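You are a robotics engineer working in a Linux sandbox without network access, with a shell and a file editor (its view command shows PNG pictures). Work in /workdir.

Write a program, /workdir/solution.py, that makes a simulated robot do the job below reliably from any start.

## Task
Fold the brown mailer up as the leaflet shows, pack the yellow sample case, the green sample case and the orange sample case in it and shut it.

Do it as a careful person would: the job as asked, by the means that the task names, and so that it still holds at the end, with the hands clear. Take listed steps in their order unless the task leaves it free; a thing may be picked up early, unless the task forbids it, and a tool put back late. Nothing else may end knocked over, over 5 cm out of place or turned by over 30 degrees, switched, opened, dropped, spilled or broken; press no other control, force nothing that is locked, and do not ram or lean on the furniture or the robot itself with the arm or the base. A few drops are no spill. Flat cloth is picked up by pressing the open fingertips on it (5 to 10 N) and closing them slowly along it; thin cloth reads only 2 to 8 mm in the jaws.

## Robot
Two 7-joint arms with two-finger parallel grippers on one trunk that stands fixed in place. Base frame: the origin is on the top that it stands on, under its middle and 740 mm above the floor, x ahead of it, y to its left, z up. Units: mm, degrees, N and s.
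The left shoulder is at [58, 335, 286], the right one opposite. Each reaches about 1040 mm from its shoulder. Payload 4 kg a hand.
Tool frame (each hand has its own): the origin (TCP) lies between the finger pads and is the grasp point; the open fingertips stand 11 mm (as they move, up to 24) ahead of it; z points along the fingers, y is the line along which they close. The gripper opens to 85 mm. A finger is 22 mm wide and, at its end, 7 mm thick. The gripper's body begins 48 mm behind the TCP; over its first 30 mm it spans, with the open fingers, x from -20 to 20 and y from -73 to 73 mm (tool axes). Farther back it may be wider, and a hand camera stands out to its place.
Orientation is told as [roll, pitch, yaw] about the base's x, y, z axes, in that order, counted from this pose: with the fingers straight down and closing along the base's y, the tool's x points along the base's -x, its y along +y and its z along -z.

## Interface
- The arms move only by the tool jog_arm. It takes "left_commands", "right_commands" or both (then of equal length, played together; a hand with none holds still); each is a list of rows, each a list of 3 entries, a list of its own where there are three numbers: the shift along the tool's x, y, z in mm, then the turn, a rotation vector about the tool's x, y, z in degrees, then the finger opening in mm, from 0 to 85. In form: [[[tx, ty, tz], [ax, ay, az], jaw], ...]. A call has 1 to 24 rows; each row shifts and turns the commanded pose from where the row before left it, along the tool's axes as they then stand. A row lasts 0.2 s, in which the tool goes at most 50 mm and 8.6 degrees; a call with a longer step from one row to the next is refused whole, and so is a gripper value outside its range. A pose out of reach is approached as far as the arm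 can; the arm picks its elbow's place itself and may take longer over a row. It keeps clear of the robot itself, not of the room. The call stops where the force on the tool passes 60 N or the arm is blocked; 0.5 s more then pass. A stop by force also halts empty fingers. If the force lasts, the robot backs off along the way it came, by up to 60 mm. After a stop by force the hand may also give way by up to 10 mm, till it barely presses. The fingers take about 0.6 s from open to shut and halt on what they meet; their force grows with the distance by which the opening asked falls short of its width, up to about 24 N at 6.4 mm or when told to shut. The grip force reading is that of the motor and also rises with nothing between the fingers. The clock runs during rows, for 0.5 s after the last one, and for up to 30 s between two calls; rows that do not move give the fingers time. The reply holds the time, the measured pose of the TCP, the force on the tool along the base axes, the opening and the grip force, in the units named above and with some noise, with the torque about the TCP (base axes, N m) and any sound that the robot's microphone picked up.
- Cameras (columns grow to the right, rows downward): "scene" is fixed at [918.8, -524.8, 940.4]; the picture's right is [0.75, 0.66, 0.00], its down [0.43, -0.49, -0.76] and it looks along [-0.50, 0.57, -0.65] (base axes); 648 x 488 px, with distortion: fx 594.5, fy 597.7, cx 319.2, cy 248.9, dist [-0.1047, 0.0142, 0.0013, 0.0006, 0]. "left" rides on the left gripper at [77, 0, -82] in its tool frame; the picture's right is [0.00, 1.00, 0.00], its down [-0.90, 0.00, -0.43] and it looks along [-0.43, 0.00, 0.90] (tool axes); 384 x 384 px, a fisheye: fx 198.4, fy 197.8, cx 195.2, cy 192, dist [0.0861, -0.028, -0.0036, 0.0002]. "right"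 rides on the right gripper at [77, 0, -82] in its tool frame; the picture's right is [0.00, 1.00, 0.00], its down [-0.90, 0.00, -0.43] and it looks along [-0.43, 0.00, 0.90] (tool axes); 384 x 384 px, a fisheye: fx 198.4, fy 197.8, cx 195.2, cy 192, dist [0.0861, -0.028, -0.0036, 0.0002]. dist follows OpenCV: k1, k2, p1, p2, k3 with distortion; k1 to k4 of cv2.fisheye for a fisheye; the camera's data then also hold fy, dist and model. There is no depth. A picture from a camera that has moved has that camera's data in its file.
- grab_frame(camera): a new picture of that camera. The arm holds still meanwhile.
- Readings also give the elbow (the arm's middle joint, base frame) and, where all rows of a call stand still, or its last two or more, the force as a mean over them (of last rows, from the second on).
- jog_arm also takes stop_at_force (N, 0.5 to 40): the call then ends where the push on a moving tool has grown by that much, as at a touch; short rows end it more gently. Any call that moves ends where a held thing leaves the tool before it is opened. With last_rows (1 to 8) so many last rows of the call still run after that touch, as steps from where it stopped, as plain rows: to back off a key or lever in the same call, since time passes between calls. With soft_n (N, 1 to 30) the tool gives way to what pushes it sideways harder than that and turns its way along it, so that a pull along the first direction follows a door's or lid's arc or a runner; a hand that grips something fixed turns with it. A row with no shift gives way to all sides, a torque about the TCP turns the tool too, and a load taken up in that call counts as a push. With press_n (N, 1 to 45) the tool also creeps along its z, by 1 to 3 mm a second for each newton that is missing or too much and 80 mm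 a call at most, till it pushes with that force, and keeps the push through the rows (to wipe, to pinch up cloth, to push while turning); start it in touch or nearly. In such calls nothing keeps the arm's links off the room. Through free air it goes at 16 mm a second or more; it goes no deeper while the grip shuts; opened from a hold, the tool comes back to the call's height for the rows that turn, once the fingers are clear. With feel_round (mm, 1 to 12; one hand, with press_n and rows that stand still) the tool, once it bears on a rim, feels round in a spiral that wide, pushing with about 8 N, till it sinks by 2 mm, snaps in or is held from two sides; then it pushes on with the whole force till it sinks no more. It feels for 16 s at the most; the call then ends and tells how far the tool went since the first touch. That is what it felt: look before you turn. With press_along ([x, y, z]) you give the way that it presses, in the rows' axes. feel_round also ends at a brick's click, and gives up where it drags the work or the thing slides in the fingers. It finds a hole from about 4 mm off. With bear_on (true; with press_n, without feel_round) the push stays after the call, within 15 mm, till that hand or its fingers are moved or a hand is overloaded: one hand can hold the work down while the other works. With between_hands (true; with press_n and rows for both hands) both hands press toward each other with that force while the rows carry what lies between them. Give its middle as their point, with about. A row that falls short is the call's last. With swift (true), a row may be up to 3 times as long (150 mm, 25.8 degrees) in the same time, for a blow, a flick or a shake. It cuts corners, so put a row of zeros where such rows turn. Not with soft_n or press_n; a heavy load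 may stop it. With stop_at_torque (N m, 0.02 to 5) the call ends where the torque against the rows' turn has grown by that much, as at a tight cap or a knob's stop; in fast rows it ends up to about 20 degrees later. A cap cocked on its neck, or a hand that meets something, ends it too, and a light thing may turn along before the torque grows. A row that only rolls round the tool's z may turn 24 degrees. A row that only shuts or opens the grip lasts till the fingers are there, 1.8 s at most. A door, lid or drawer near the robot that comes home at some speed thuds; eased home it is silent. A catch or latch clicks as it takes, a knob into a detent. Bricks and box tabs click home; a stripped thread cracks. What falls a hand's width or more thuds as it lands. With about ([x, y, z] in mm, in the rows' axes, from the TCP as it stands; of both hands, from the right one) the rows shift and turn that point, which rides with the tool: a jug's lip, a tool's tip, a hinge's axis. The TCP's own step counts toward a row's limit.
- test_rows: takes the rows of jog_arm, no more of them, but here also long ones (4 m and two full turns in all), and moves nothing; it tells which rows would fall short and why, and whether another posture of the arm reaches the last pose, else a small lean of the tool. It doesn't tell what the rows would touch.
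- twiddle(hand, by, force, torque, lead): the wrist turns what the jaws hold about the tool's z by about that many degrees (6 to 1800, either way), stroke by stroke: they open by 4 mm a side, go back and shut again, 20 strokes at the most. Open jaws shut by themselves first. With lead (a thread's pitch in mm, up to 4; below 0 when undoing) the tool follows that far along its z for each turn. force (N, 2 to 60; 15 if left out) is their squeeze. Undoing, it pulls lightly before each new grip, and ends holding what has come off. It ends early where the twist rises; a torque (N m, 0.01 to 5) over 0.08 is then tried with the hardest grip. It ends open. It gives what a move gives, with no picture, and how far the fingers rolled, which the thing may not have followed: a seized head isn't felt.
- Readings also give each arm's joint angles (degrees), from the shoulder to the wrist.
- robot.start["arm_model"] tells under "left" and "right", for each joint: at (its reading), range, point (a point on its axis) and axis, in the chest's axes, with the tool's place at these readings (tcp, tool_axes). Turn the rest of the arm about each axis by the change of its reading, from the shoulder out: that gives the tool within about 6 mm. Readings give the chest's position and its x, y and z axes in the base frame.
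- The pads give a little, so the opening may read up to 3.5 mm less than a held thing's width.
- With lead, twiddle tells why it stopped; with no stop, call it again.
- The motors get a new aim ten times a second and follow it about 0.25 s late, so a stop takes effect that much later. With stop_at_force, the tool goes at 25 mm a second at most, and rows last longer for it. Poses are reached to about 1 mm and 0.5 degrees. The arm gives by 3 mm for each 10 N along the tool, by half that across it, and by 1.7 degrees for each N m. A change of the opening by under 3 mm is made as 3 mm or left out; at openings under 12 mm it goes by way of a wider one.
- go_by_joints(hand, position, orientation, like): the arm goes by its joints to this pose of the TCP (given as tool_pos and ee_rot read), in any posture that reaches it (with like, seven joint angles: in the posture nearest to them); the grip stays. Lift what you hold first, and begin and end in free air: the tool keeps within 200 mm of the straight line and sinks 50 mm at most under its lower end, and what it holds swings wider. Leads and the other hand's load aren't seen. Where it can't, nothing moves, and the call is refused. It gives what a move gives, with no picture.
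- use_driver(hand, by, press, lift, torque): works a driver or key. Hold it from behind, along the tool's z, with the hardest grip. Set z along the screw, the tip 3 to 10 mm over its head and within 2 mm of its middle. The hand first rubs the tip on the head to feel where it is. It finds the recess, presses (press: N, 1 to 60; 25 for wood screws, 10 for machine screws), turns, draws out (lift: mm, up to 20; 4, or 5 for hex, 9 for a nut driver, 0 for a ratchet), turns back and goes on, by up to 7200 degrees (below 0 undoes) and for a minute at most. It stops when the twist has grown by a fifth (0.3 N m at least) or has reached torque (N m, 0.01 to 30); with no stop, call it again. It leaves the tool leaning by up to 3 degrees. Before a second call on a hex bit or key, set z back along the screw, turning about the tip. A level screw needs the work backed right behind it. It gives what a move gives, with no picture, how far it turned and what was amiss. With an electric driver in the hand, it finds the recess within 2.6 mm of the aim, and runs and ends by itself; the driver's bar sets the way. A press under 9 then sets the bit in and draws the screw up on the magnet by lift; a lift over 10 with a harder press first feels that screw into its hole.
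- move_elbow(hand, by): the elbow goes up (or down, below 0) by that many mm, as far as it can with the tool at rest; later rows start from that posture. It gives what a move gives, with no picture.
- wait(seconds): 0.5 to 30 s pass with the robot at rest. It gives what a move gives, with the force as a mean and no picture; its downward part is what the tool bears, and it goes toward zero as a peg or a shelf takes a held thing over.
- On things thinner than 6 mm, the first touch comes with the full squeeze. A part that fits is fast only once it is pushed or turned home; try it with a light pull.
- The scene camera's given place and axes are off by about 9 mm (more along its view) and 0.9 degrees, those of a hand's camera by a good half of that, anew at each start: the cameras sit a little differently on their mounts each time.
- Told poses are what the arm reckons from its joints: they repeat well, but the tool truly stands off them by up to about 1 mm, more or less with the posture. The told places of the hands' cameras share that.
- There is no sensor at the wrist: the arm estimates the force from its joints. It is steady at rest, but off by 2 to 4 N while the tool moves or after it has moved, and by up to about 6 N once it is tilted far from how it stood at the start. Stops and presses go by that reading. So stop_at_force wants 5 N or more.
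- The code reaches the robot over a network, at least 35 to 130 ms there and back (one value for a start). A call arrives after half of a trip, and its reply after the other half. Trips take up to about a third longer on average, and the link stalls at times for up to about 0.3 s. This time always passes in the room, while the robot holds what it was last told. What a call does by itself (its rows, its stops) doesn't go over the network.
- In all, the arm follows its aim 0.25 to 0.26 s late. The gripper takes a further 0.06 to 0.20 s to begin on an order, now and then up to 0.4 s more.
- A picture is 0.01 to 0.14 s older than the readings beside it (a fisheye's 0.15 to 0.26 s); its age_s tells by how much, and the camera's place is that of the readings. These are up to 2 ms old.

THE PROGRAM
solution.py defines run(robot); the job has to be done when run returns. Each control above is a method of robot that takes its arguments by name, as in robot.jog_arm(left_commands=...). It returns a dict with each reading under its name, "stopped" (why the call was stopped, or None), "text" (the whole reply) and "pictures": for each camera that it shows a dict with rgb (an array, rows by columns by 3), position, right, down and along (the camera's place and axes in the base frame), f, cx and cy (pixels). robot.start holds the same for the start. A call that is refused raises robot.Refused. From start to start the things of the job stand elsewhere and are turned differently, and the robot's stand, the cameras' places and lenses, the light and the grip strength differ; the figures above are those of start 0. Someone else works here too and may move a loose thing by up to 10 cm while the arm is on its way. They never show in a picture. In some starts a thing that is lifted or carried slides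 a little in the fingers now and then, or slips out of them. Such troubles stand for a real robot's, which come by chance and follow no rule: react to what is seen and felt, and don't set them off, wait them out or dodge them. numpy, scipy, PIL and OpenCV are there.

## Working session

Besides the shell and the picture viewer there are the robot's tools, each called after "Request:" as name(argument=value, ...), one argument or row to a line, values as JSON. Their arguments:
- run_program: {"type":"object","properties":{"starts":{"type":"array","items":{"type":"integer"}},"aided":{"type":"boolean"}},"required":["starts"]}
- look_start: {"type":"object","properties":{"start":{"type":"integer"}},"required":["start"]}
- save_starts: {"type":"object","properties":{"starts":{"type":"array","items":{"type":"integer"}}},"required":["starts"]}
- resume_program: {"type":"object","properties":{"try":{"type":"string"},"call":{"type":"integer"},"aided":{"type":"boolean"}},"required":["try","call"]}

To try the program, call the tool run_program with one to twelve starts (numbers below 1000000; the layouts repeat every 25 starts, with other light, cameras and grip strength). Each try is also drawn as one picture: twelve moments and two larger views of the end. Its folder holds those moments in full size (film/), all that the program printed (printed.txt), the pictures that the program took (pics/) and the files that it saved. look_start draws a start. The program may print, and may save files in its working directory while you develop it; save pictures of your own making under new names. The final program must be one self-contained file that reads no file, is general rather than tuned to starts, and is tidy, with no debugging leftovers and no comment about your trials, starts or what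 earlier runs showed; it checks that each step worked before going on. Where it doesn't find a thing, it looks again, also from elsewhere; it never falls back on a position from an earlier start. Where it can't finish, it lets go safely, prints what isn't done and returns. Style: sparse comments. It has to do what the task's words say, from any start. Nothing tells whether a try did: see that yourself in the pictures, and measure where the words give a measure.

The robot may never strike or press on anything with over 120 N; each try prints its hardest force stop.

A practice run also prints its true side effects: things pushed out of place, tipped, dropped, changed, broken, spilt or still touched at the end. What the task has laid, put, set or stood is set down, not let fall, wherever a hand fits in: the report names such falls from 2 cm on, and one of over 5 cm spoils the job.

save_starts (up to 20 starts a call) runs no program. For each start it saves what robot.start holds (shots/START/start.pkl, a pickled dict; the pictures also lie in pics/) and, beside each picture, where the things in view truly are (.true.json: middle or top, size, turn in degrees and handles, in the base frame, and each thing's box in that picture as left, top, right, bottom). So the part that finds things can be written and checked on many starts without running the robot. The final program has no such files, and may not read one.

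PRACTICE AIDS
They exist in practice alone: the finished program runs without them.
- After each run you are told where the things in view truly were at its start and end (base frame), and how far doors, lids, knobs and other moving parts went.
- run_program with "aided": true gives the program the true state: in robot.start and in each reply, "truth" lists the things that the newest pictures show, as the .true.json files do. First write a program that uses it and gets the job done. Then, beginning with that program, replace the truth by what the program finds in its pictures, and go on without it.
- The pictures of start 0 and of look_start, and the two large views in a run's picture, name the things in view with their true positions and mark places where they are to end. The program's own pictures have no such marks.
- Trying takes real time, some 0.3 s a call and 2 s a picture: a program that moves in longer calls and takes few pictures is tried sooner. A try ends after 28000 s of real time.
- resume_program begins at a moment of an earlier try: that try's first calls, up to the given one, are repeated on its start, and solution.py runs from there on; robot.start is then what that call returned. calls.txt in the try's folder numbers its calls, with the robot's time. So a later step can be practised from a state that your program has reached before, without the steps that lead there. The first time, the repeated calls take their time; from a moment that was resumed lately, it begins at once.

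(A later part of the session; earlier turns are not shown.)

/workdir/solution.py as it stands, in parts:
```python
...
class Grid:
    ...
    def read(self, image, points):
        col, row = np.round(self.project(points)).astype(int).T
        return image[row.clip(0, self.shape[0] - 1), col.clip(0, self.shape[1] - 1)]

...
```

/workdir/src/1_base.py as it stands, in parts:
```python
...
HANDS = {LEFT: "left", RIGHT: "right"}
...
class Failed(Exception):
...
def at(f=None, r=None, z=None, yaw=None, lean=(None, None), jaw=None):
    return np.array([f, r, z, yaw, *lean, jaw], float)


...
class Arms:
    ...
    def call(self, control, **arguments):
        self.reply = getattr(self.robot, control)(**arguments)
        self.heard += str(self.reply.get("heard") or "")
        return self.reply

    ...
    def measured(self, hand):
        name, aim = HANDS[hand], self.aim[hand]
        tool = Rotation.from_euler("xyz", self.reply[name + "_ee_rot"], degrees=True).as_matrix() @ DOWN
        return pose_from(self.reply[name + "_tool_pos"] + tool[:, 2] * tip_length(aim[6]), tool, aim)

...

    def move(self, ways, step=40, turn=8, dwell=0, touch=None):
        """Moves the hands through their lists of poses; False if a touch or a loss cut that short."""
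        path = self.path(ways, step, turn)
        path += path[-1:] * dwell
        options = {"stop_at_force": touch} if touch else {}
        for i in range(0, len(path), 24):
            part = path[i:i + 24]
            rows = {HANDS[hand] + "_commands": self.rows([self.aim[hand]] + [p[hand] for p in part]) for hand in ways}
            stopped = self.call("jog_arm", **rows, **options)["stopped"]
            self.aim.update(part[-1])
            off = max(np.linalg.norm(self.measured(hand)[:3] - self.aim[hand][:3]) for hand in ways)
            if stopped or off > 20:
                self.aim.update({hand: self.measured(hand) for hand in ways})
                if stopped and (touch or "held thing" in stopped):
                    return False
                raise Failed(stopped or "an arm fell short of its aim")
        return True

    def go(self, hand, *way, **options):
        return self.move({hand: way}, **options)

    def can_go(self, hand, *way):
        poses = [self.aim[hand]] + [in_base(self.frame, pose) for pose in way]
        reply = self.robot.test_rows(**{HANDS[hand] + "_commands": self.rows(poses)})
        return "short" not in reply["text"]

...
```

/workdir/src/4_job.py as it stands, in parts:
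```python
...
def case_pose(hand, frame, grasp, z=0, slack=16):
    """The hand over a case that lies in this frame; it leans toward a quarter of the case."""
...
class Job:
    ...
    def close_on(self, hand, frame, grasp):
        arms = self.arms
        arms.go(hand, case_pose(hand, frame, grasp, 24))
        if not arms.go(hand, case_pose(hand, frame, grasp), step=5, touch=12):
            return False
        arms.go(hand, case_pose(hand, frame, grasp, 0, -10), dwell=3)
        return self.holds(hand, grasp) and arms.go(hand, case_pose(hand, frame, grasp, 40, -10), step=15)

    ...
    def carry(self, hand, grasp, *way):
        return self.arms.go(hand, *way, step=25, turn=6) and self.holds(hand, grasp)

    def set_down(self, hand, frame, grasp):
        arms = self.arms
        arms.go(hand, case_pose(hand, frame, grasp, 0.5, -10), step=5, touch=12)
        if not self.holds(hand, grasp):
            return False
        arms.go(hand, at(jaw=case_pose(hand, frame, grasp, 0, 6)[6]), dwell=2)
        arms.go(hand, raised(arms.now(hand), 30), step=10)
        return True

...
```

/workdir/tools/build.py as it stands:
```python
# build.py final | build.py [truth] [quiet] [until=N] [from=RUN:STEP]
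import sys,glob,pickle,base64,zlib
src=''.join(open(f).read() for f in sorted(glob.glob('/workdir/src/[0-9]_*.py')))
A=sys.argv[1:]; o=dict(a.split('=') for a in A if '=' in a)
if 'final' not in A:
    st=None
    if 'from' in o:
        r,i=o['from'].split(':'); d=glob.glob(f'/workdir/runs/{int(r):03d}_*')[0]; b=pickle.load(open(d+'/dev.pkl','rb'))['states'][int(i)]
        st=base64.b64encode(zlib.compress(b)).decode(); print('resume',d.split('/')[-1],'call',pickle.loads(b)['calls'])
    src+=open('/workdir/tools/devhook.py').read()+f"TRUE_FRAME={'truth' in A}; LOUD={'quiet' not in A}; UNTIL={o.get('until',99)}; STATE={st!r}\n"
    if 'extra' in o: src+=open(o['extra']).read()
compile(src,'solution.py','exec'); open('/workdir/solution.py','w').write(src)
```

```bash
cd /workdir; grep -l test_rows runs/*/solution.py | head; for f in $(grep -l test_rows runs/*/calls.txt | head -3); do d=$(dirname $f); grep -i -m4 -E "short|reach|row" $d/printed.txt | cut -c1-400; done; grep -h -o "STOP.*" runs/*/printed.txt | cut -c1-90 | sort | uniq -c | sort -rn | head
```

```text
runs/004_start21/solution.py
every row is in reach
every row is in reach
every row is in reach
every row is in reach
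      2 STOP row 5 (right hand): the force on the tool changed by as much as 
      1 STOP stopped in row 5 (right hand): the force on the tool changed by as much as was asked;
      1 STOP row 5 (left hand): the force on the tool changed by as much as w
      1 STOP row 4 (left hand): the force on the tool changed by as much as w
      1 STOP row 1 (left hand): the held thing left the tool; the commanded p
```

```bash
cd /workdir; grep -h -v "every row" runs/004_start21/printed.txt | cut -c1-300 | head -8; cd src; python3 - <<'E'
s=open('1_base.py').read()
s=s.replace('return "short" not in reply["text"]','return "every row is in reach" in reply["text"]')
i=s.index('    def move(self'); j=s.index('    def go(self')
s=s[:i]+'''    def move(self, ways, step=40, turn=8, dwell=0, touch=None, carrying=False):
        """Moves the hands through their lists of poses; False if a touch or a lost load cut that short."""
        path = self.path(ways, step, turn)
        path += path[-1:] * dwell
        options = {"stop_at_force": touch} if touch else {}
        while path:
            part = path[:24]
            rows = {HANDS[hand] + "_commands": self.rows([self.aim[hand]] + [p[hand] for p in part]) for hand in ways}
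            stopped = self.call("jog_arm", **rows, **options)["stopped"]
            self.aim.update(part[-1])
            reached = {hand: self.measured(hand) for hand in ways}
            if not stopped and all(np.linalg.norm((reached[h] - self.aim[h])[:3]) < 20 for h in ways):
                path = path[24:]
                continue
            done = np.argmin([sum(np.linalg.norm((reached[h] - p[h])[:6]) for h in ways) for p in part])
            self.aim.update({hand: at(*reached[hand][:4], reached[hand][4:6], part[done][hand][6]) for hand in ways})
            lost = bool(stopped) and "held thing" in stopped
            if lost and not carrying:
                path = path[done:]
            elif lost or (stopped and touch):
                return False
            else:
                raise Failed(stopped or "an arm fell short of its aim")
        return True

'''+s[j:]
open('1_base.py','w').write(s)
s=open('4_job.py').read()
s=s.replace("arms.go(hand, case_pose(hand, frame, grasp, 40, -10), step=15)","self.carry(hand, grasp, case_pose(hand, frame, grasp, 40, -10))")
s=s.replace("step=25, turn=6) and self.holds","step=25, turn=6, carrying=True) and self.holds")
s=s.replace("0.5, -10), step=5, touch=12)","0.5, -10), step=5, touch=12, carrying=True)")
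open('4_job.py','w').write(s)
E
cd ..; python3 tools/build.py truth quiet
```

```text
right [206.3 -25.4 258. ] -> [205.9, -25.8, 258.0] [0.3, -34.7, -43.9] [0.4, -0.4, -0.3] 85.3 None 2.4
dict_keys(['stopped', 'text', 'taken', 'truth', 'pictures']) taken
right [359.1 -19.9 242.8] -> [359.6, -20.2, 241.8] [-0.5, -34.6, -43.6] [-1.4, -1.8, 0.6] 85.3 None 4.1
dict_keys(['stopped', 'text', 'taken', 'truth', 'pictures']) taken
right [283.2 -99.1 242.8] -> [283.4, -99.1, 242.6] [0.4, -34.2, -43.8] [1.0, -1.4, -0.2] 85.3 None 5.5
dict_keys(['stopped', 'text', 'taken', 'truth', 'pictures']) taken
right [ 207.3 -178.3  242.8] -> [207.0, -178.4, 242.8] [0.3, -34.8, -43.7] [1.2, -0.2, -0.4] 85.3 None 6.9
dict_keys(['stopped', 'text', 'taken', 'truth', 'pictures']) taken
```

Request:
run_program(
  starts=[7,0],
  aided=true,
)

```text
start 7: the program ran to its end; ended at 700 s after 300 calls; force stops 0; side effects: none; picture: runs/046_start7/film.png
truly, at the start (base frame, mm): brown mailer middle [239.0, 94.0, 2.0], turned 90.0 degrees; yellow sample case middle [79.0, -123.0, 9.0], turned 1.0 degrees; brown mailer inside top [235.0, 94.0, 3.0], turned 90.0 degrees; green sample case middle [149.0, -209.0, 9.0], turned 148.0 degrees; orange sample case middle [297.0, 413.0, 9.0], turned 151.0 degrees; brown mailer left front ear middle [323.0, -25.0, 2.0], turned to -0.0 degrees (shut 90.0, open 0.0); brown mailer front wall middle [324.0, 94.0, 2.0], turned to 0.0 degrees (shut 90.0, open 0.0); brown mailer left outer wall middle [239.0, -36.0, 2.0], turned to -0.0 degrees (shut 90.0, open 0.0); brown mailer left wall top middle [239.0, -71.0, 2.0], turned to 0.0 degrees (shut 90.0, open 0.0); brown mailer left inner wall middle [239.0, -105.0, 2.0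], turned to 0.0 degrees (shut 90.0, open 0.0); brown mailer right front ear middle [323.0, 213.0, 2.0], turned to -0.0 degrees (shut 90.0, open 0.0); brown mailer left back ear middle [155.0, -25.0, 2.0], turned to 0.0 degrees (shut 90.0, open 0.0); brown mailer right inner wall middle [239.0, 293.0, 2.0], turned to 0.0 degrees (shut 90.0, open 0.0); brown mailer back wall middle [153.0, 94.0, 2.0], turned to -0.0 degrees (shut 90.0, open 0.0); brown mailer right wall top middle [239.0, 259.0, 2.0], turned to 0.0 degrees (shut 90.0, open 0.0); brown mailer right outer wall middle [239.0, 224.0, 2.0], turned to -0.0 degrees (shut 90.0, open 0.0)
truly, at the end (base frame, mm): green sample case middle [366.0, 25.0, 12.0], turned 179.0 degrees; brown mailer left wall top middle [368.0, -6.0, 65.0], turned to 81.8 degrees (shut 90.0, open 0.0); brown mailer right wall top middle [361.0, 185.0, 65.0], turned to 87.0 degrees (shut 90.0, open 0.0); brown mailer left lid wing middle [371.0, 2.0, 51.0], turned to 88.9 degrees (shut 90.0, open 0.0); brown mailer right lid wing middle [365.0, 177.0, 51.0], turned to 89.9 degrees (shut 90.0, open 0.0); brown mailer left outer wall middle [368.0, -9.0, 33.0], turned to 89.6 degrees (shut 90.0, open 0.0); brown mailer right outer wall middle [361.0, 188.0, 33.0], turned to 89.6 degrees (shut 90.0, open 0.0); brown mailer lid middle [364.0, 89.0, 74.0], turned to 78.5 degrees (shut 90.0, open 0.0); brown mailer back wall middle [311.0, 88.0, 33.0], turned to 91.2 degrees (shut 90.0, open 0.0); brown mailer tuck flap middle [415.0, 91.0, 55.0], turned to 99.2 degrees (shut 90.0, open 0.0); brown mailer front wall middle [419.0, 92.0, 33.0], turned to 89.2 degrees (shut 90.0, open 0.0); red cord reel middle [260.0, -375.0, 15.0], turned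 90.0 degrees; rod knob middle [150.0, -380.0, 11.0], turned -90.0 degrees; blue cord reel middle [230.0, -475.0, 15.0], turned 90.0 degrees
truly, parts that move: brown mailer left front ear turns from 90 (shut) to 0 (open) degrees: -0 at the start, -12.5 to 157.2 on the way, 89.5 at the end; brown mailer front wall turns from 90 (shut) to 0 (open) degrees: 0 at the start, 0 to 140.9 on the way, 89.2 at the end; brown mailer left outer wall turns from 90 (shut) to 0 (open) degrees: -0 at the start, -0 to 90.3 on the way, 89.6 at the end; brown mailer left wall top turns from 90 (shut) to 0 (open) degrees: 0 at the start, -0.4 to 99.1 on the way, 81.8 at the end; brown mailer left inner wall turns from 90 (shut) to 0 (open) degrees: 0 at the start, 0 to 108.1 on the way, 97.5 at the end; brown mailer right front ear turns from 90 (shut) to 0 (open) degrees: -0 at the start, -12.5 to 159.9 on the way, 89.5 at the end; brown mailer left back ear turns from 90 (shut) to 0 (open) degrees: 0 at the start, -69.4 to 157.4 on the way, 89.5 at the end; brown mailer right inner wall turns from 90 (shut) to 0 (open) degrees: 0 at the start, 0 to 108 on the way, 92.4 at the end
DONE

start 0: the program ran to its end; ended at 69 s after 31 calls; force stops 0; side effects: none; picture: runs/046_start0/film.png
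truly, at the start (base frame, mm): brown mailer middle [194.0, 156.0, 2.0], turned 113.0 degrees; yellow sample case middle [159.0, -75.0, 9.0], turned 76.0 degrees; brown mailer inside top [191.0, 154.0, 3.0], turned 113.0 degrees; green sample case middle [65.0, -137.0, 9.0], turned -60.0 degrees; orange sample case middle [317.0, 378.0, 9.0], turned -11.0 degrees; brown mailer left front ear middle [318.0, 79.0, 2.0], turned to -0.0 degrees (shut 90.0, open 0.0); brown mailer left inner wall middle [271.0, -28.0, 2.0], turned to -0.0 degrees (shut 90.0, open 0.0); brown mailer left wall top middle [258.0, 4.0, 2.0], turned to -0.0 degrees (shut 90.0, open 0.0); brown mailer left outer wall middle [245.0, 36.0, 2.0], turned to 0.0 degrees (shut 90.0, open 0.0); brown mailer front wall middle [273.0, 189.0, 2.0], turned to 0.0 degrees (shut 90.0, open 0.0); brown mailer left back ear middle [163.0, 14.0, 2.0], turned to 0.0 degrees (shut 90.0, open 0.0); brown mailer back wall middle [115.0, 123.0, 2.0], turned to 0.0 degrees (shut 90.0, open 0.0); brown mailer left lid wing middle [81.0, -11.0, 2.0], turned to 0.0 degrees (shut 90.0, open 0.0); brown mailer right front ear middle [226.0, 298.0, 2.0], turned to -0.0 degrees (shut 90.0, open 0.0)
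truly, at the end (base frame, mm): brown mailer middle [194.0, 156.0, 2.0], turned 113.0 degrees; yellow sample case middle [159.0, -75.0, 9.0], turned 76.0 degrees; brown mailer inside top [191.0, 154.0, 3.0], turned 113.0 degrees; green sample case middle [65.0, -137.0, 9.0], turned -60.0 degrees; orange sample case middle [317.0, 378.0, 9.0], turned -11.0 degrees; brown mailer left front ear middle [318.0, 79.0, 2.0], turned to -0.0 degrees (shut 90.0, open 0.0); brown mailer right outer wall middle [144.0, 276.0, 2.0], turned to -0.0 degrees (shut 90.0, open 0.0); brown mailer right front ear middle [226.0, 298.0, 2.0], turned to -0.0 degrees (shut 90.0, open 0.0); brown mailer left outer wall middle [245.0, 36.0, 2.0], turned to 0.0 degrees (shut 90.0, open 0.0); brown mailer right wall top middle [130.0, 308.0, 2.0], turned to -0.0 degrees (shut 90.0, open 0.0); brown mailer left wall top middle [258.0, 4.0, 2.0], turned to -0.0 degrees (shut 90.0, open 0.0); brown mailer right inner wall middle [117.0, 340.0, 2.0], turned to -0.0 degrees (shut 90.0, open 0.0); brown mailer left inner wall middle [271.0, -28.0, 2.0], turned to -0.0 degrees (shut 90.0, open 0.0); brown mailer front wall middle [273.0, 189.0, 2.0], turned to 0.0 degrees (shut 90.0, open 0.0); brown mailer right back ear middle [71.0, 233.0, 2.0], turned to 0.0 degrees (shut 90.0, open 0.0); brown mailer left back ear middle [163.0, 14.0, 2.0], turned to 0.0 degrees (shut 90.0, open 0.0)
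truly, parts that move: brown mailer left front ear turns from 90 (shut) to 0 (open) degrees: -0 at the start, -0 to -0 on the way, -0 at the end; brown mailer left inner wall turns from 90 (shut) to 0 (open) degrees: -0 at the start, -0 to -0 on the way, -0 at the end; brown mailer left wall top turns from 90 (shut) to 0 (open) degrees: -0 at the start, -0 to -0 on the way, -0 at the end; brown mailer left outer wall turns from 90 (shut) to 0 (open) degrees: 0 at the start, 0 to 0 on the way, 0 at the end; brown mailer front wall turns from 90 (shut) to 0 (open) degrees: 0 at the start, 0 to 0 on the way, 0 at the end; brown mailer left back ear turns from 90 (shut) to 0 (open) degrees: 0 at the start, 0 to 0 on the way, 0 at the end; brown mailer back wall turns from 90 (shut) to 0 (open) degrees: 0 at the start, 0 to 0 on the way, 0 at the end; brown mailer left lid wing turns from 90 (shut) to 0 (open) degrees: 0 at the start, 0 to 0 on the way, 0 at the end
END in look the table over Failed("the blank or the table's edge is not to be seen")
```

```bash
cd /workdir; ls runs/046_start7; grep -v -E "^[0-9]+ [0-9]+s |^==" runs/046_start7/log.txt | cut -c1-230; echo; grep -v -E "^[0-9]+ [0-9]+s |^==" runs/046_start0/log.txt | cut -c1-200 | head -5
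```

```text
calls.txt
dev.pkl
film
film.png
log.txt
pics
printed.txt
solution.py
  fit v0 q=0.85 err -0.5 -0.2 -0.3 t0  m(-0.2 -0.1 -0.2 2.3 3.8 7.3) m(-0.2 -0.1 -0.5 -4.2 1.3 9.7)
  yellow v0 err -1.4 -0.3 0.3 true 79 -123 1 9 0
  green v0 err -2.6 -1.5 0.6 true 149 -209 148 9 0
  orange v0 err 1.7 -0.1 -0.1 true 297 413 151 9 0
0 look the table over: None 34s cpu 14 | 239 94 0 t0 
1 move cases out of the way: None 34s cpu 0 | 239 94 0 t0 
  fit v6 q=0.77 err 0.6 -0.3 -0.2 t0 
  call 19 stopped in row 1 (left hand): the held thing left the tool; the commanded pose is now the measured one 
  fit v8 q=0.80 err 0.3 -0.9 -0.2 t0 
  call 27 stopped in row 1 (left hand): the held thing left the tool; the commanded pose is now the measured one 
  fit v10 q=0.80 err -0.0 -0.7 -0.2 t0 
2 slide the blank to the table's edge: None 66s cpu 3 | 328 91 0 t0 
  fit v12 q=0.86 err 1.0 0.5 -0.1 t0 F=-4/1 B=39/38
3 loosen the back crease: True 105s cpu 1 | 329 91 0 t0 
  fit v14 q=0.90 err 1.2 0.0 0.1 t0 F=83/81 B=38/38
4 fold the front wall: True 135s cpu 1 | 329 92 0 t0 
  call 70 stopped in row 3 (right hand): the held thing left the tool; the commanded pose is now the measured one 
  fit v16 q=0.91 err 1.0 -0.4 -0.1 t0 F=66/65 B=94/93 L=1/2 T=-1/-0
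5 fold the back wall: True 181s cpu 2 | 329 92 0 t0 L=2 be+=-34 be-=-34
  fit v18 q=0.97 err -0.2 -0.3 -0.3 t0 F=90/90 B=83/81 L=-0/1 T=-3/-0 be+=92/92 fe+=92/93
6 fold the left ears: True 233s cpu 2 | 328 91 0 t0 B=81 F=90 be+=92 be-=-29 fe+=93
  fit v19 q=0.94 err 1.2 0.0 -0.1 t0 F=83/82 B=82/81 L=1/1 T=-4/-0
  fit v21 q=0.97 err -0.2 -0.8 0.4 t0 F=89/89 B=74/72 L=-3/0 T=-3/-0 be-=92/92 fe-=92/91
7 fold the right ears: True 293s cpu 5 | 329 89 1 t0 B=72 F=89 be+=92 be-=92 fe+=92 fe-=91
  fit v22 q=0.98 err 0.4 -0.5 0.3 t0 F=89/89 B=91/90 L=-0/1 T=-1/-0
8 square the back wall: True 313s cpu 1 | 329 89 1 t0 B=90 F=89 be+=92 be-=92 fe+=92 fe-=91
  fit v23 q=0.99 err 0.7 0.1 0.5 t0 L=1/1 T=-1/-0 o-=85/90
9 lock the right side wall: True 338s cpu 1 | 330 89 1 t0 B=89 F=90 be+=92 fe+=92 fe-=90 i-=98 t-=81
  fit v24 q=0.95 err 0.2 -0.2 -0.2 t0 L=1/0 T=-3/-0
  fit v26 q=0.95 err 0.1 -0.8 -0.5 t0 L=2/1 T=-3/-0 o+=86/90
10 lock the left side wall: True 380s cpu 3 | 332 90 0 t0 B=89 F=90 be-=90 fe+=90 fe-=90 i+=92 i-=98 o-=90 t-=81
  fit v27 q=0.95 err 0.8 -0.7 -0.4 t0 L=2/0 T=-3/-0
11 let go: (None, True) 389s cpu 2 | 335 89 2 t0 be+=90 be-=90 i-=98 o+=90 o-=90 t+=87 t-=81
test 'every row is in reach'
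  yellow v29 err -0.3 -0.3 -0.4 true 79 -123 1 9 0
  picked yellow (-1, (0, 25, 180)) gap 46.1
  yellow v30 err -2.0 4.0 4.0 true 331 105 2 12 0
12 pack the yellow case: None 431s cpu 2 | 335 89 2 t0 be-=90 fe+=90 fe-=90 i-=98 o-=90 t+=87 t-=81
test 'every row is in reach'
  green v31 err 0.2 -0.0 -0.2 true 149 -209 148 9 0
  picked green (-1, (270, 20, 180)) gap 76.2
test 'every row is in reach'
test 'every row is in reach'
  green v32 err -0.7 -0.1 -0.6 true 200 -199 178 9 0
  picked green (-1, (180, 15, 180)) gap 46.1
  green v33 err -2.3 -0.9 0.4 true 332 73 -178 12 0
13 pack the green case: None 489s cpu 4 | 335 89 2 t0 be-=90 fe+=90 fe-=90 i-=98 o-=90 t+=87 t-=81
test 'every row is in reach'
  orange v34 err 1.6 0.8 -0.3 true 297 413 151 9 0
  picked orange (1, (270, 10, 180)) gap 76.2
test 'every row is in reach'
test 'every row is in reach'
  orange v35 err 1.1 -0.4 -0.5 true 301 401 151 9 0
  picked orange (1, (180, 10, 180)) gap 46.1
  orange v36 err 1.0 5.0 4.0 true 332 90 -178 12 0
14 pack the orange case: None 544s cpu 4 | 335 89 2 t0 be+=90 fe+=90 i+=92 o+=90 o-=90 t+=87 t-=81
  fit v37 q=0.95 err 1.0 -0.2 -0.3 t0 L=2/0 T=-3/-0
15 look: True 547s cpu 2 | 335 89 2 t0 be+=90 be-=90 i-=98 o+=90 o-=90 t+=87 t-=81
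  fit v39 q=0.98 err 1.8 0.0 0.0 t0 L=-1/-1 T=-1/-0 w-=91/94
16 fold the right wing: True 581s cpu 1 | 334 87 2 t0 B=89 F=90 be+=90 fe+=90 fe-=90 i+=92 i-=98 o+=90 t+=87
  fit v40 q=0.96 err 1.3 -0.2 0.1 t0 L=-0/-1 T=-2/-0
  fit v42 q=0.96 err -0.3 -0.2 -1.0 t0 L=-4/-3 T=-1/0 w+=91/90
17 fold the left wing: True 625s cpu 4 | 335 89 0 t0 B=88 F=89 L=-3 be-=90 fe+=90 fe-=90 i+=92 i-=98 o-=90 t-=82 w-=91
  fit v43 q=0.99 err 1.1 -0.5 -0.3 t0 L=-1/-1 T=50/50
18 fold the tuck flap: True 649s cpu 2 | 337 89 2 t0 T=50 be+=90 be-=90 i+=92 o+=90 o-=90 t+=87 t-=82 w+=90 w-=86
  fit v45 q=0.89 err 1.9 -0.4 0.1 t0 L=90/78 T=90/99
19 shut the lid: False 700s cpu 2 | 365 90 2 t0 be+=90 be-=90 fe-=90 i+=92 i-=98 o+=90 o-=90 t+=87 t-=82 w+=90 w-=89

  fit v0 q=0.78 err 0.2 0.2 -0.3 t0  m(-0.3 0.0 -0.7 5.0 -0.6 8.0) m(0.5 -0.2 -0.3 -2.3 -3.1 -0.1)
  fit v6 q=0.72 err 0.4 0.3 -0.3 t0  m(-0.3 -0.1 -0.7 5.8 0.4 7.1) m(0.4 -0.3 -0.4 -1.8 -3.6 0.4)
  fit v12 q=0.72 err 0.5 0.3 -0.1 t0  m(-0.2 -0.2 -0.5 6.5 0.2 6.3) m(0.2 -0.2 -0.1 -3.0 -3.6 -1.1)
Traceback (most recent call last):
  File "solution.py", line 1233, in run
```

```bash
cd /workdir; ls; ls runs | tail -8; wc -l src/*; cat src/1_base.py
```

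```text
__pycache__
pics
runs
shots
solution.py
src
start0
tools
view
039_start7
040_start7
041_start7
042_start7
043_start7
044_start7
046_start0
046_start7
  201 src/1_base.py
  298 src/2_vision.py
  118 src/3_folds.py
  546 src/4_job.py
 1163 total
"""Folds the mailer, packs the three sample cases in it and shuts it.

A frame is [x, y, turn] on the table; in the mailer's, f points to its front and r to the left.
A pose is [f, r, z, yaw, lean_f, lean_r, jaw] of the fingertips; NaN keeps a value as it is.
"""
import math
from functools import partial

import cv2
import numpy as np
from scipy.optimize import least_squares
from scipy.spatial.transform import Rotation

LEFT, RIGHT = 1, -1
HANDS = {LEFT: "left", RIGHT: "right"}
BASE = np.zeros(3)
DOWN = np.diag([-1.0, 1.0, -1.0])
SHOULDERS = {hand: np.array([58.0, 335.0 * hand, 286.0]) for hand in HANDS}


class Failed(Exception):
    pass


# ---------------------------------------------------------------- geometry

def sind(a):
    return math.sin(math.radians(a))


def cosd(a):
    return math.cos(math.radians(a))


def atand(y, x):
    return math.degrees(math.atan2(y, x))


def wrap(a):
    return (a + 180) % 360 - 180


def rot2(a):
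    return np.array([[cosd(a), -sind(a)], [sind(a), cosd(a)]])


def rot3(vector):
    return cv2.Rodrigues(np.radians(np.array(vector, float)))[0]


def place(frame, points):
    out = np.array(points, float)
    out[..., :2] = out[..., :2] @ rot2(frame[2]).T + frame[:2]
    return out


def inverse(frame):
    return np.array([*-rot2(-frame[2]) @ frame[:2], -frame[2]])


def at(f=None, r=None, z=None, yaw=None, lean=(None, None), jaw=None):
    return np.array([f, r, z, yaw, *lean, jaw], float)


def in_base(frame, pose):
    return at(*place(frame, pose[:3]), pose[3] + frame[2], rot2(frame[2]) @ pose[4:6], pose[6])


def axes(pose):
    return rot3([-pose[5], pose[4], 0]) @ rot3([0, 0, pose[3]]) @ DOWN


def tip_length(jaw):
    return math.sqrt(57.5 ** 2 - (jaw / 2 - 5.7) ** 2) - 33.2


def tcp(pose):
    return pose[:3] - axes(pose)[:, 2] * tip_length(pose[6])


def pose_from(tip, tool, like):
    up = -tool[:, 2]
    level = max(math.hypot(*up[:2]), 1e-9)
    lean = up[:2] / level * atand(level, up[2])
    upright = rot3([lean[1], -lean[0], 0]) @ tool @ DOWN
    return at(*tip, like[3] + wrap(atand(upright[1, 0], upright[0, 0]) - like[3]), lean, like[6])


def wrist(hand, pose):
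    """From the shoulder to the wrist."""
    return tcp(pose) - axes(pose)[:, 2] * 309.5 - SHOULDERS[hand]


def in_reach(hand, pose):
    return 262 < np.linalg.norm(wrist(hand, pose)) < 715


def gripper_parts(pose):
    """Points that fill the fingers, the knuckles, the body, the camera and the wrist."""
    gap, wide = pose[6] / 2, 63 + pose[6] * 0.15
    boxes = [(-11, 11, s * gap, s * (gap + 12), 0, 38) for s in (1, -1)]
    boxes += [(-17, 17, s * max(gap - 12, 0), s * min(gap + 40, wide), 40, 70) for s in (1, -1)]
    boxes += [(-22, 22, -wide, wide, 70, 100), (-57, 45, -42, 42, 110, 150),
              (45, 100, -22, 22, 108, 142), (-42, 42, -42, 42, 150, 380)]
    tool, parts = axes(pose) * [1, 1, -1], []
    for box in boxes:
        spans = [np.linspace(a, b, 2 + int(abs(b - a) / 24)) for a, b in zip(box[::2], box[1::2])]
        parts.append(np.stack(np.meshgrid(*spans), -1).reshape(-1, 3) @ tool.T + pose[:3])
    return parts


# ---------------------------------------------------------------- motion

class Arms:
    def __init__(self, robot):
        self.robot, self.reply = robot, robot.start
        self.frame, self.heard = BASE, ""
        self.aim = {hand: at(0, 0, 0, 0, (0, 0), min(85, self.gap(hand))) for hand in HANDS}
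        self.aim = {hand: self.measured(hand) for hand in HANDS}

    def call(self, control, **arguments):
        self.reply = getattr(self.robot, control)(**arguments)
        self.heard += str(self.reply.get("heard") or "")
        return self.reply

    def gap(self, hand):
        return self.reply[HANDS[hand] + "_finger_gap"]

    def measured(self, hand):
        name, aim = HANDS[hand], self.aim[hand]
        tool = Rotation.from_euler("xyz", self.reply[name + "_ee_rot"], degrees=True).as_matrix() @ DOWN
        return pose_from(self.reply[name + "_tool_pos"] + tool[:, 2] * tip_length(aim[6]), tool, aim)

    def now(self, hand):
        return in_base(inverse(self.frame), self.aim[hand])

    @staticmethod
    def rows(poses):
        return [[(axes(a).T @ (tcp(b) - tcp(a))).tolist(),
                 Rotation.from_matrix(axes(a).T @ axes(b)).as_rotvec(degrees=True).tolist(), float(b[6])]
                for a, b in zip(poses, poses[1:])]

    def path(self, ways, step, turn):
        here = {hand: self.now(hand) for hand in ways}
        path = []
        for i in range(max(map(len, ways.values()))):
            shift = {hand: np.nan_to_num(way[i] - here[hand]) if i < len(way) else np.zeros(7)
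                     for hand, way in ways.items()}
            count = max(max(np.linalg.norm(d[:3]) / step, np.linalg.norm(d[3:6]) / turn) for d in shift.values())
            count = max(1, math.ceil(count - 1e-6))
            path += [{hand: in_base(self.frame, here[hand] + shift[hand] * k / count) for hand in ways}
                     for k in range(1, count + 1)]
            here = {hand: here[hand] + shift[hand] for hand in ways}
        return path

    def move(self, ways, step=40, turn=8, dwell=0, touch=None, carrying=False):
        """Moves the hands through their lists of poses; False if a touch or a lost load cut that short."""
        path = self.path(ways, step, turn)
        path += path[-1:] * dwell
        options = {"stop_at_force": touch} if touch else {}
        while path:
            part = path[:24]
            rows = {HANDS[hand] + "_commands": self.rows([self.aim[hand]] + [p[hand] for p in part]) for hand in ways}
            stopped = self.call("jog_arm", **rows, **options)["stopped"]
            self.aim.update(part[-1])
            reached = {hand: self.measured(hand) for hand in ways}
            if not stopped and all(np.linalg.norm((reached[h] - self.aim[h])[:3]) < 20 for h in ways):
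                path = path[24:]
                continue
            done = np.argmin([sum(np.linalg.norm((reached[h] - p[h])[:6]) for h in ways) for p in part])
            self.aim.update({hand: at(*reached[hand][:4], reached[hand][4:6], part[done][hand][6]) for hand in ways})
            lost = bool(stopped) and "held thing" in stopped
            if lost and not carrying:
                path = path[done:]
            elif lost or (stopped and touch):
                return False
            else:
                raise Failed(stopped or "an arm fell short of its aim")
        return True

    def go(self, hand, *way, **options):
        return self.move({hand: way}, **options)

    def can_go(self, hand, *way):
        poses = [self.aim[hand]] + [in_base(self.frame, pose) for pose in way]
        reply = self.robot.test_rows(**{HANDS[hand] + "_commands": self.rows(poses)})
        return "every row is in reach" in reply["text"]

    def swing(self, hand, pose):
        """Goes by the joints, into the plain posture with the elbow up."""
        pose = in_base(self.frame, pose)
        x, y, _ = wrist(hand, pose)
        first = -hand * atand(y, x)
        self.call("go_by_joints", hand=HANDS[hand], position=tcp(pose).tolist(),
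                  orientation=Rotation.from_matrix(axes(pose) @ DOWN).as_euler("xyz", degrees=True).tolist(),
                  like=[first, 20, 0, 90, 0, 70, 180 - first - hand * pose[3]])
        self.aim[hand] = pose
        if self.reply["stopped"]:
            self.aim[hand] = self.measured(hand)
            raise Failed(self.reply["stopped"])
```

```bash
cd /workdir; cat src/2_vision.py
```

```text
# ---------------------------------------------------------------- vision

def rectangle(f0, f1, r0, r1):
    return [(f0, r0), (f1, r0), (f1, r1), (f0, r1)]


def mailer_panels():
    """name: (parent, a point of the crease, the direction away from it, outline when flat)"""
    flap = [(-222, 82), (-262, 82), (-273, 77), (-278, 66)]
    panels = {
        "floor": (None, None, None, rectangle(-54, 54, -98, 98)),
        "front": ("floor", (54, 0), (1, 0), rectangle(54, 117.8, -95, 95)),
        "back": ("floor", (-54, 0), (-1, 0), rectangle(-117, -54, -95, 95)),
        "lid": ("back", (-117, 0), (-1, 0), rectangle(-222, -117, -87, 87)),
        "flap": ("lid", (-222, 0), (-1, 0), flap + [(f, -r) for f, r in flap[::-1]]),
    }
    for name, parent, crease, outline in (
            ("front ear", "front", 95, [(117.8, 95), (117.8, 127), (99, 145), (56, 145), (56, 95)]),
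            ("back ear", "back", 95, [(-117, 95), (-117, 127), (-99, 145), (-56, 145), (-56, 95)]),
            ("wing", "lid", 87, [(-121, 87), (-132, 109), (-147, 128), (-163, 142), (-199, 142), (-217, 87)]),
            ("outer", "floor", 98, rectangle(-54, 54, 98, 161.5)),
            ("top", "outer", 161.5, rectangle(-54, 54, 161.5, 168)),
            ("inner", "top", 168, rectangle(-50, 50, 168, 229))):
        for s in HANDS:
            panels[name, s] = (parent if parent in panels else (parent, s), (0, s * crease), (0, s),
                               [(f, s * r) for f, r in outline])
    return panels


class Body:
    """Hinged panels of one thickness. The first of its channels outshines the second more than on the table."""

    def __init__(self, panels, thickness, channels):
        self.panels, self.half, self.channels = panels, thickness / 2, channels
        self.frame, self.angles, self.rims = np.zeros(3), {}, {}
        for name, (*_, outline) in panels.items():
            corners = np.array(outline, float)
            self.rims[name] = np.vstack([np.linspace(a, b, 1 + int(np.linalg.norm(b - a) / 6), endpoint=False)
                                         for a, b in zip(corners, np.roll(corners, -1, 0))])
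        self.ends = np.cumsum([len(rim) for rim in self.rims.values()])
        self.after = np.concatenate([np.roll(part, -1) for part in np.split(np.arange(self.ends[-1]), self.ends[:-1])])

    def points(self, face=0):
        """The panels' rims in the base frame, on the lower face (-1), the upper (1) or midway."""
        moves, out = {}, []
        for name, (parent, crease, away, _) in self.panels.items():
            turn, shift = moves.get(parent, (np.eye(3), np.array([0, 0, self.half])))
            if self.angles.get(name):
                fold = rot3(np.array([away[1], -away[0], 0]) * self.angles[name])
                turn, shift = turn @ fold, shift + turn @ (np.eye(3) - fold)[:, :2] @ crease
            moves[name] = turn, shift
            out.append(self.rims[name] @ turn[:, :2].T + turn[:, 2] * face * self.half + shift)
        return place(self.frame, np.vstack(out))

    def cover(self, project, shape, zoom=1):
        mask = np.zeros((shape[0] * zoom, shape[1] * zoom), np.uint8)
        for face in (-1, 0, 1):
            pixels = np.round(((project(self.points(face)) + 0.5) * zoom - 0.5) * 16).astype(np.int32)
            for rim in np.split(pixels, self.ends[:-1]):
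                cv2.fillPoly(mask, [rim], 1, shift=4)
        return mask


def sample(image, pixels, blend=cv2.INTER_LINEAR):
    return cv2.remap(image, pixels.astype(np.float32), None, blend)


class View:
    """A picture of a hand's camera. The mount is that camera's error: three turns, three shifts."""

    def __init__(self, picture, mount, own, other):
        self.picture, self.mount = picture, mount
        self.axes = np.array([picture[k] for k in ("right", "down", "along")])
        self.rgb = cv2.GaussianBlur(picture["rgb"].astype(np.float32), (0, 0), 0.7)
        self.clear = np.zeros(self.rgb.shape[:2], np.uint8)
        cv2.circle(self.clear, (int(picture["cx"]), int(picture["cy"])), int(picture["f"] * 1.06), 1, -1)
        for part in gripper_parts(own)[:5] + gripper_parts(other):
            part = part[(part - picture["position"]) @ self.axes[2] > 15]
            if len(part):
                hull = cv2.convexHull(self.project(part).astype(np.int32))
                cv2.fillPoly(self.clear, [hull], 0)
        self.clear = cv2.erode(self.clear, np.ones((9, 9), np.uint8), borderValue=0)
        log = np.log(self.rgb + 4)
        tint = np.dstack([log[..., 0] - log[..., 1], log[..., 1] - log[..., 2], log[..., 1]])
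        seen = tint[(self.clear > 0) & (self.rgb.min(2) > 45) & (self.rgb.max(2) < 250)]
        grey = seen[seen[:, 1] < np.percentile(seen[:, 1], 12) + 0.1]
        grey = grey[grey[:, 0] < np.percentile(grey[:, 0], 20) + 0.08]
        self.tint = tint - np.median(grey, 0)

    def project(self, points):
        p = self.picture
        q = (points - p["position"]) @ (rot3(self.mount[:3]) @ self.axes).T + self.mount[3:]
        out = np.hypot(q[..., 0], q[..., 1]) + 1e-9
        angle = np.arctan2(out, q[..., 2])
        scale = angle * np.polyval([*p["dist"][::-1], 1], np.minimum(angle, 1.15) ** 2) / out
        return q[..., :2] * scale[..., None] * [p["f"], p["fy"]] + [p["cx"], p["cy"]]


class Grid:
    """Cells on the table; rows run along y and columns along x."""

    def __init__(self, x0, x1, y0, y1, cell):
        self.corner, self.cell = np.array([x0, y0], float), cell
        self.xy = np.stack(np.meshgrid(np.arange(x0, x1, cell), np.arange(y0, y1, cell)), -1).astype(float)
        self.shape = self.xy.shape[:2]

    def project(self, points):
        return (points[..., :2] - self.corner) / self.cell

    def read(self, image, points):
        col, row = np.round(self.project(points)).astype(int).T
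        return image[row.clip(0, self.shape[0] - 1), col.clip(0, self.shape[1] - 1)]

    def lay(self, view, image, z):
        """The image as if all that it shows lay at height z, and where the view is clear."""
        pixels = view.project(np.dstack([self.xy, np.full(self.shape, z)]))
        return sample(image, pixels), sample(view.clear, pixels, cv2.INTER_NEAREST) > 0

    def mosaic(self, views, feature, z):
        total, weight = 0, 1e-9
        for view in views:
            image, clear = self.lay(view, feature(view.tint).astype(np.float32), z)
            near = clear / (np.sum((self.xy - view.picture["position"][:2]) ** 2, -1) / 9e4 + 1) ** 2
            total, weight = total + image * near, weight + near
        return (total / weight).astype(np.float32)

    def search(self, images, pattern, radius, turns):
        """The frame in which pattern(f, r), one weight for each image, scores best."""
        n = int(radius / self.cell)
        offsets = np.stack(np.meshgrid(*[np.arange(-n, n + 1) * self.cell] * 2), -1)
        best = -np.inf, None
        for turn in turns:
            weights = pattern(*np.moveaxis(offsets @ rot2(turn), -1, 0))
            score = sum(cv2.filter2D(image, -1, w.astype(np.float32), borderType=cv2.BORDER_CONSTANT)
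                        for image, w in zip(images, weights))
            if score.max() > best[0]:
                best = score.max(), np.array([*self.xy.reshape(-1, 2)[score.argmax()], turn])
        return best


TABLE = Grid(-200, 600, -600, 700, 5)


def is_card(tint):
    return (tint[..., 1] > 0.13) & (tint[..., 0] > -0.05) & (tint[..., 2] > -2.2)


def find_edges(body, view, span):
    """Rim segments on the body's outline, their normals, and how far along these the picture has them."""
    pixels = view.project(body.points())
    middle, along = (pixels + pixels[body.after]) / 2, pixels[body.after] - pixels
    length = np.linalg.norm(along, axis=1)
    normal = along[:, ::-1] * [1, -1] / (length[:, None] + 1e-9)
    thick = np.abs(np.sum((view.project(body.points(1)) - pixels) * normal, 1))
    cover = body.cover(view.project, view.clear.shape, 2)

    def covered(distances):
        probes = middle[:, None] + normal[:, None] * distances[..., None]
        return sample(cover, probes * 2 + 0.5, cv2.INTER_NEAREST).any(1)

    beyond = thick[:, None] + [1.2, 2.5, 4]
    normal[covered(beyond)] *= -1
    keep = ~covered(beyond) & covered(-beyond[:, 1:2]) & (length > 0.8)
    steps = np.arange(-span - 3, span + 3.1, 0.5)
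    probes = middle[:, None] + normal[:, None] * (thick[:, None] + steps)[..., None]
    keep &= sample(view.clear, probes, cv2.INTER_NEAREST).all(1)
    high, low = np.moveaxis(sample(view.rgb, probes)[..., body.channels] + 4, -1, 0)
    fall = cv2.filter2D(np.log(high / low), -1, np.array([[1.0] * 5 + [0] * 3 + [-1.0] * 5]) / 5)[:, 6:-6]
    best = np.argmax(np.minimum(fall, 0.2) + fall / 20 - np.abs(steps[6:-6]) * 0.04 / span, 1)
    rows = np.arange(len(best))[:, None]
    window = best[:, None] + np.arange(13)
    high, low = high[rows, window], low[rows, window]
    # This mix of the two channels is zero on the background, however bright that is.
    share = high - low * (high[:, -2:].sum(1) / low[:, -2:].sum(1))[:, None]
    share = np.maximum.accumulate(share[:, ::-1], 1)
    inside = np.clip(share / np.maximum(share[:, -1:], 1e-3) * 2 - 0.5, 0, 1).sum(1)
    found = keep & (fall[rows[:, 0], best] > 0.09)
    offset = steps[best] + (inside - 0.5) * 0.5
    return np.flatnonzero(found), normal[found], (np.sum(middle * normal, 1) + offset)[found], keep.sum()


def fit(body, views, hinges=(), mounts=(), spans=(10, 5, 3, 2)):
    """Fits the body's frame, these hinges and these cameras' mounts; gives the share of the outline that fits."""
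    def assign(x):
        body.frame = x[:3].copy()
        body.angles.update(zip(hinges, x[3:]))
        for mount, values in zip(mounts, x[3 + len(hinges):].reshape(-1, 6)):
            mount[:] = values

    def misses():
        points, out = body.points(), []
        for view, (index, normal, target, _) in zip(views, edges):
            middle = (view.project(points[index]) + view.project(points[body.after[index]])) / 2
            out.append(np.sum(middle * normal, 1) - target)
        return np.concatenate(out)

    def cost(x, soft):
        assign(x)
        miss = misses()
        return np.r_[np.sign(miss) * soft * np.sqrt(np.log1p((miss / soft) ** 2)), (x - prior) / spread]

    x = np.r_[body.frame, [body.angles.get(name, 0) for name in hinges], np.ravel(mounts)]
    prior = np.r_[x[:3 + len(hinges)], np.zeros(6 * len(mounts))]
    spread = np.r_[20, 20, 8, [12] * len(hinges), ([0.4] * 3 + [3] * 3) * len(mounts)]
    for span in spans:
        edges = [find_edges(body, view, span) for view in views]
        x = least_squares(cost, x, x_scale=spread, args=(span / 3,), max_nfev=8).x
        assign(x)
    return np.sum(np.abs(misses()) < 1.5) / max(sum(edge[3] for edge in edges), 20)


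def overlay(mailer, views, hinges):
    """Shifts the mailer and swings these hinges till it covers the most card and the least else."""
    cards = [(is_card(view.tint) * 2 - 1) * view.clear for view in views]

    def score(x):
        mailer.frame = x[:3]
        mailer.angles.update(zip(hinges, x[3:]))
        gain = sum(card[mailer.cover(view.project, card.shape) > 0].sum() for view, card in zip(views, cards))
        return gain - np.abs(x - start).sum() * 4

    x = start = np.r_[mailer.frame, [mailer.angles.get(name, 0) for name in hinges]]
    best = score(x)
    for size in (24, 12, 6):
        steps = np.diag(np.r_[size, size, size / 3, [size] * len(hinges)])
        for _ in range(8):
            gain, better = max(((score(y), y) for y in np.vstack([x + steps, x - steps])), key=lambda p: p[0])
            if gain <= best:
                break
            best, x = gain, better
    score(x)


def find_blank(mailer, views):
    mailer.frame, mailer.angles = BASE, {}
    local = Grid(-320, 321, -320, 321, 5)
    inside = mailer.cover(local.project, local.shape)
    weights = (2.0 * inside - cv2.dilate(inside, np.ones((11, 11), np.uint8))) / inside.sum()
    card = TABLE.mosaic(views, lambda tint: is_card(tint) * 2 - 1, 3)
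    score, mailer.frame = TABLE.search([card], lambda f, r: [local.read(weights, np.dstack([f, r])).T],
                                       320, range(-180, 180, 4))
    return score > 0.6


def find_table_edge(views, blank):
    """A frame on the table's edge in front of the blank; its f points out over the edge."""
    images = []
    for view in views:
        free = view.clear * (1 - cv2.dilate(is_card(view.tint).astype(np.uint8), np.ones((5, 5), np.uint8)))
        images.append(np.dstack([view.tint * [1, 0, 0.3], free]).astype(np.float32))

    def best(turns, distances):
        found = []
        lines = np.stack(np.meshgrid(distances, np.arange(-400, 400, 8), [0]), -1)[:, :, 0]
        kernel = np.zeros((1, 1 + 2 * int(9 / (distances[1] - distances[0]))))
        kernel[0] = np.sign(np.arange(kernel.size) - kernel.size // 2) * 2 / kernel.size
        for turn in turns:
            total, count = 0, 40
            for view, image in zip(views, images):
                strip = sample(image, view.project(place([*blank[:2], turn], lines)))
                free = cv2.erode(strip[..., 3], np.ones(kernel.shape, np.uint8)) > 0.99
                step = cv2.filter2D(strip[..., :3], -1, kernel)
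                total, count = total + np.sum(np.tanh(np.linalg.norm(step, axis=2) / 0.15) * free, 0), count + free.sum(0)
            score = total / count
            found.append((score.max(), turn, distances[score.argmax()]))
        return max(found)

    _, turn, distance = best(blank[2] + np.arange(-45, 45, 1.0), np.arange(40, 330, 3.0))
    score, turn, distance = best(turn + np.arange(-1.2, 1.3, 0.15), distance + np.arange(-24, 24, 1.0))
    return np.array([*place([*blank[:2], turn], [distance, 0]), wrap(turn)]) if score > 0.2 else None


CASES = {
    "yellow": ([1, 2], lambda red, yellow: (yellow > 0.55) & (red < 0.33 * yellow) & (red > -0.2)),
    "green": ([1, 0], lambda red, yellow: (red < -0.2) & (yellow > 0.1)),
    "orange": ([0, 2], lambda red, yellow: (red > 0.4) & (red > 0.4 * yellow) & (yellow > 0.45 * red)),
}


def find_case(colour, views, grid):
    """A case shows a coloured band between two dark windows."""
    def pattern(f, r):
        band, whole = (abs(f) < 11) & (abs(r) < 21), (abs(f) < 38) & (abs(r) < 23)
        ends, around = whole & (abs(f) > 15), (abs(f) < 62) & (abs(r) < 47) & ((abs(f) > 46) | (abs(r) > 31))
        return band / band.sum() - around / around.sum(), ends / ends.sum() - around / around.sum()

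    def coloured(tint):
        return CASES[colour][1](tint[..., 0], tint[..., 1])

    def filled(tint):
        return np.maximum(coloured(tint) * 0.7, np.clip(-tint[..., 2] / 0.6, 0, 1))

    band = grid.mosaic(views, coloured, 17)
    near = cv2.dilate(band, np.ones((int(70 / grid.cell),) * 2, np.uint8))
    score, frame = grid.search([band, grid.mosaic(views, filled, 17) * near], pattern, 80, range(0, 180, 6))
    return frame, score
```

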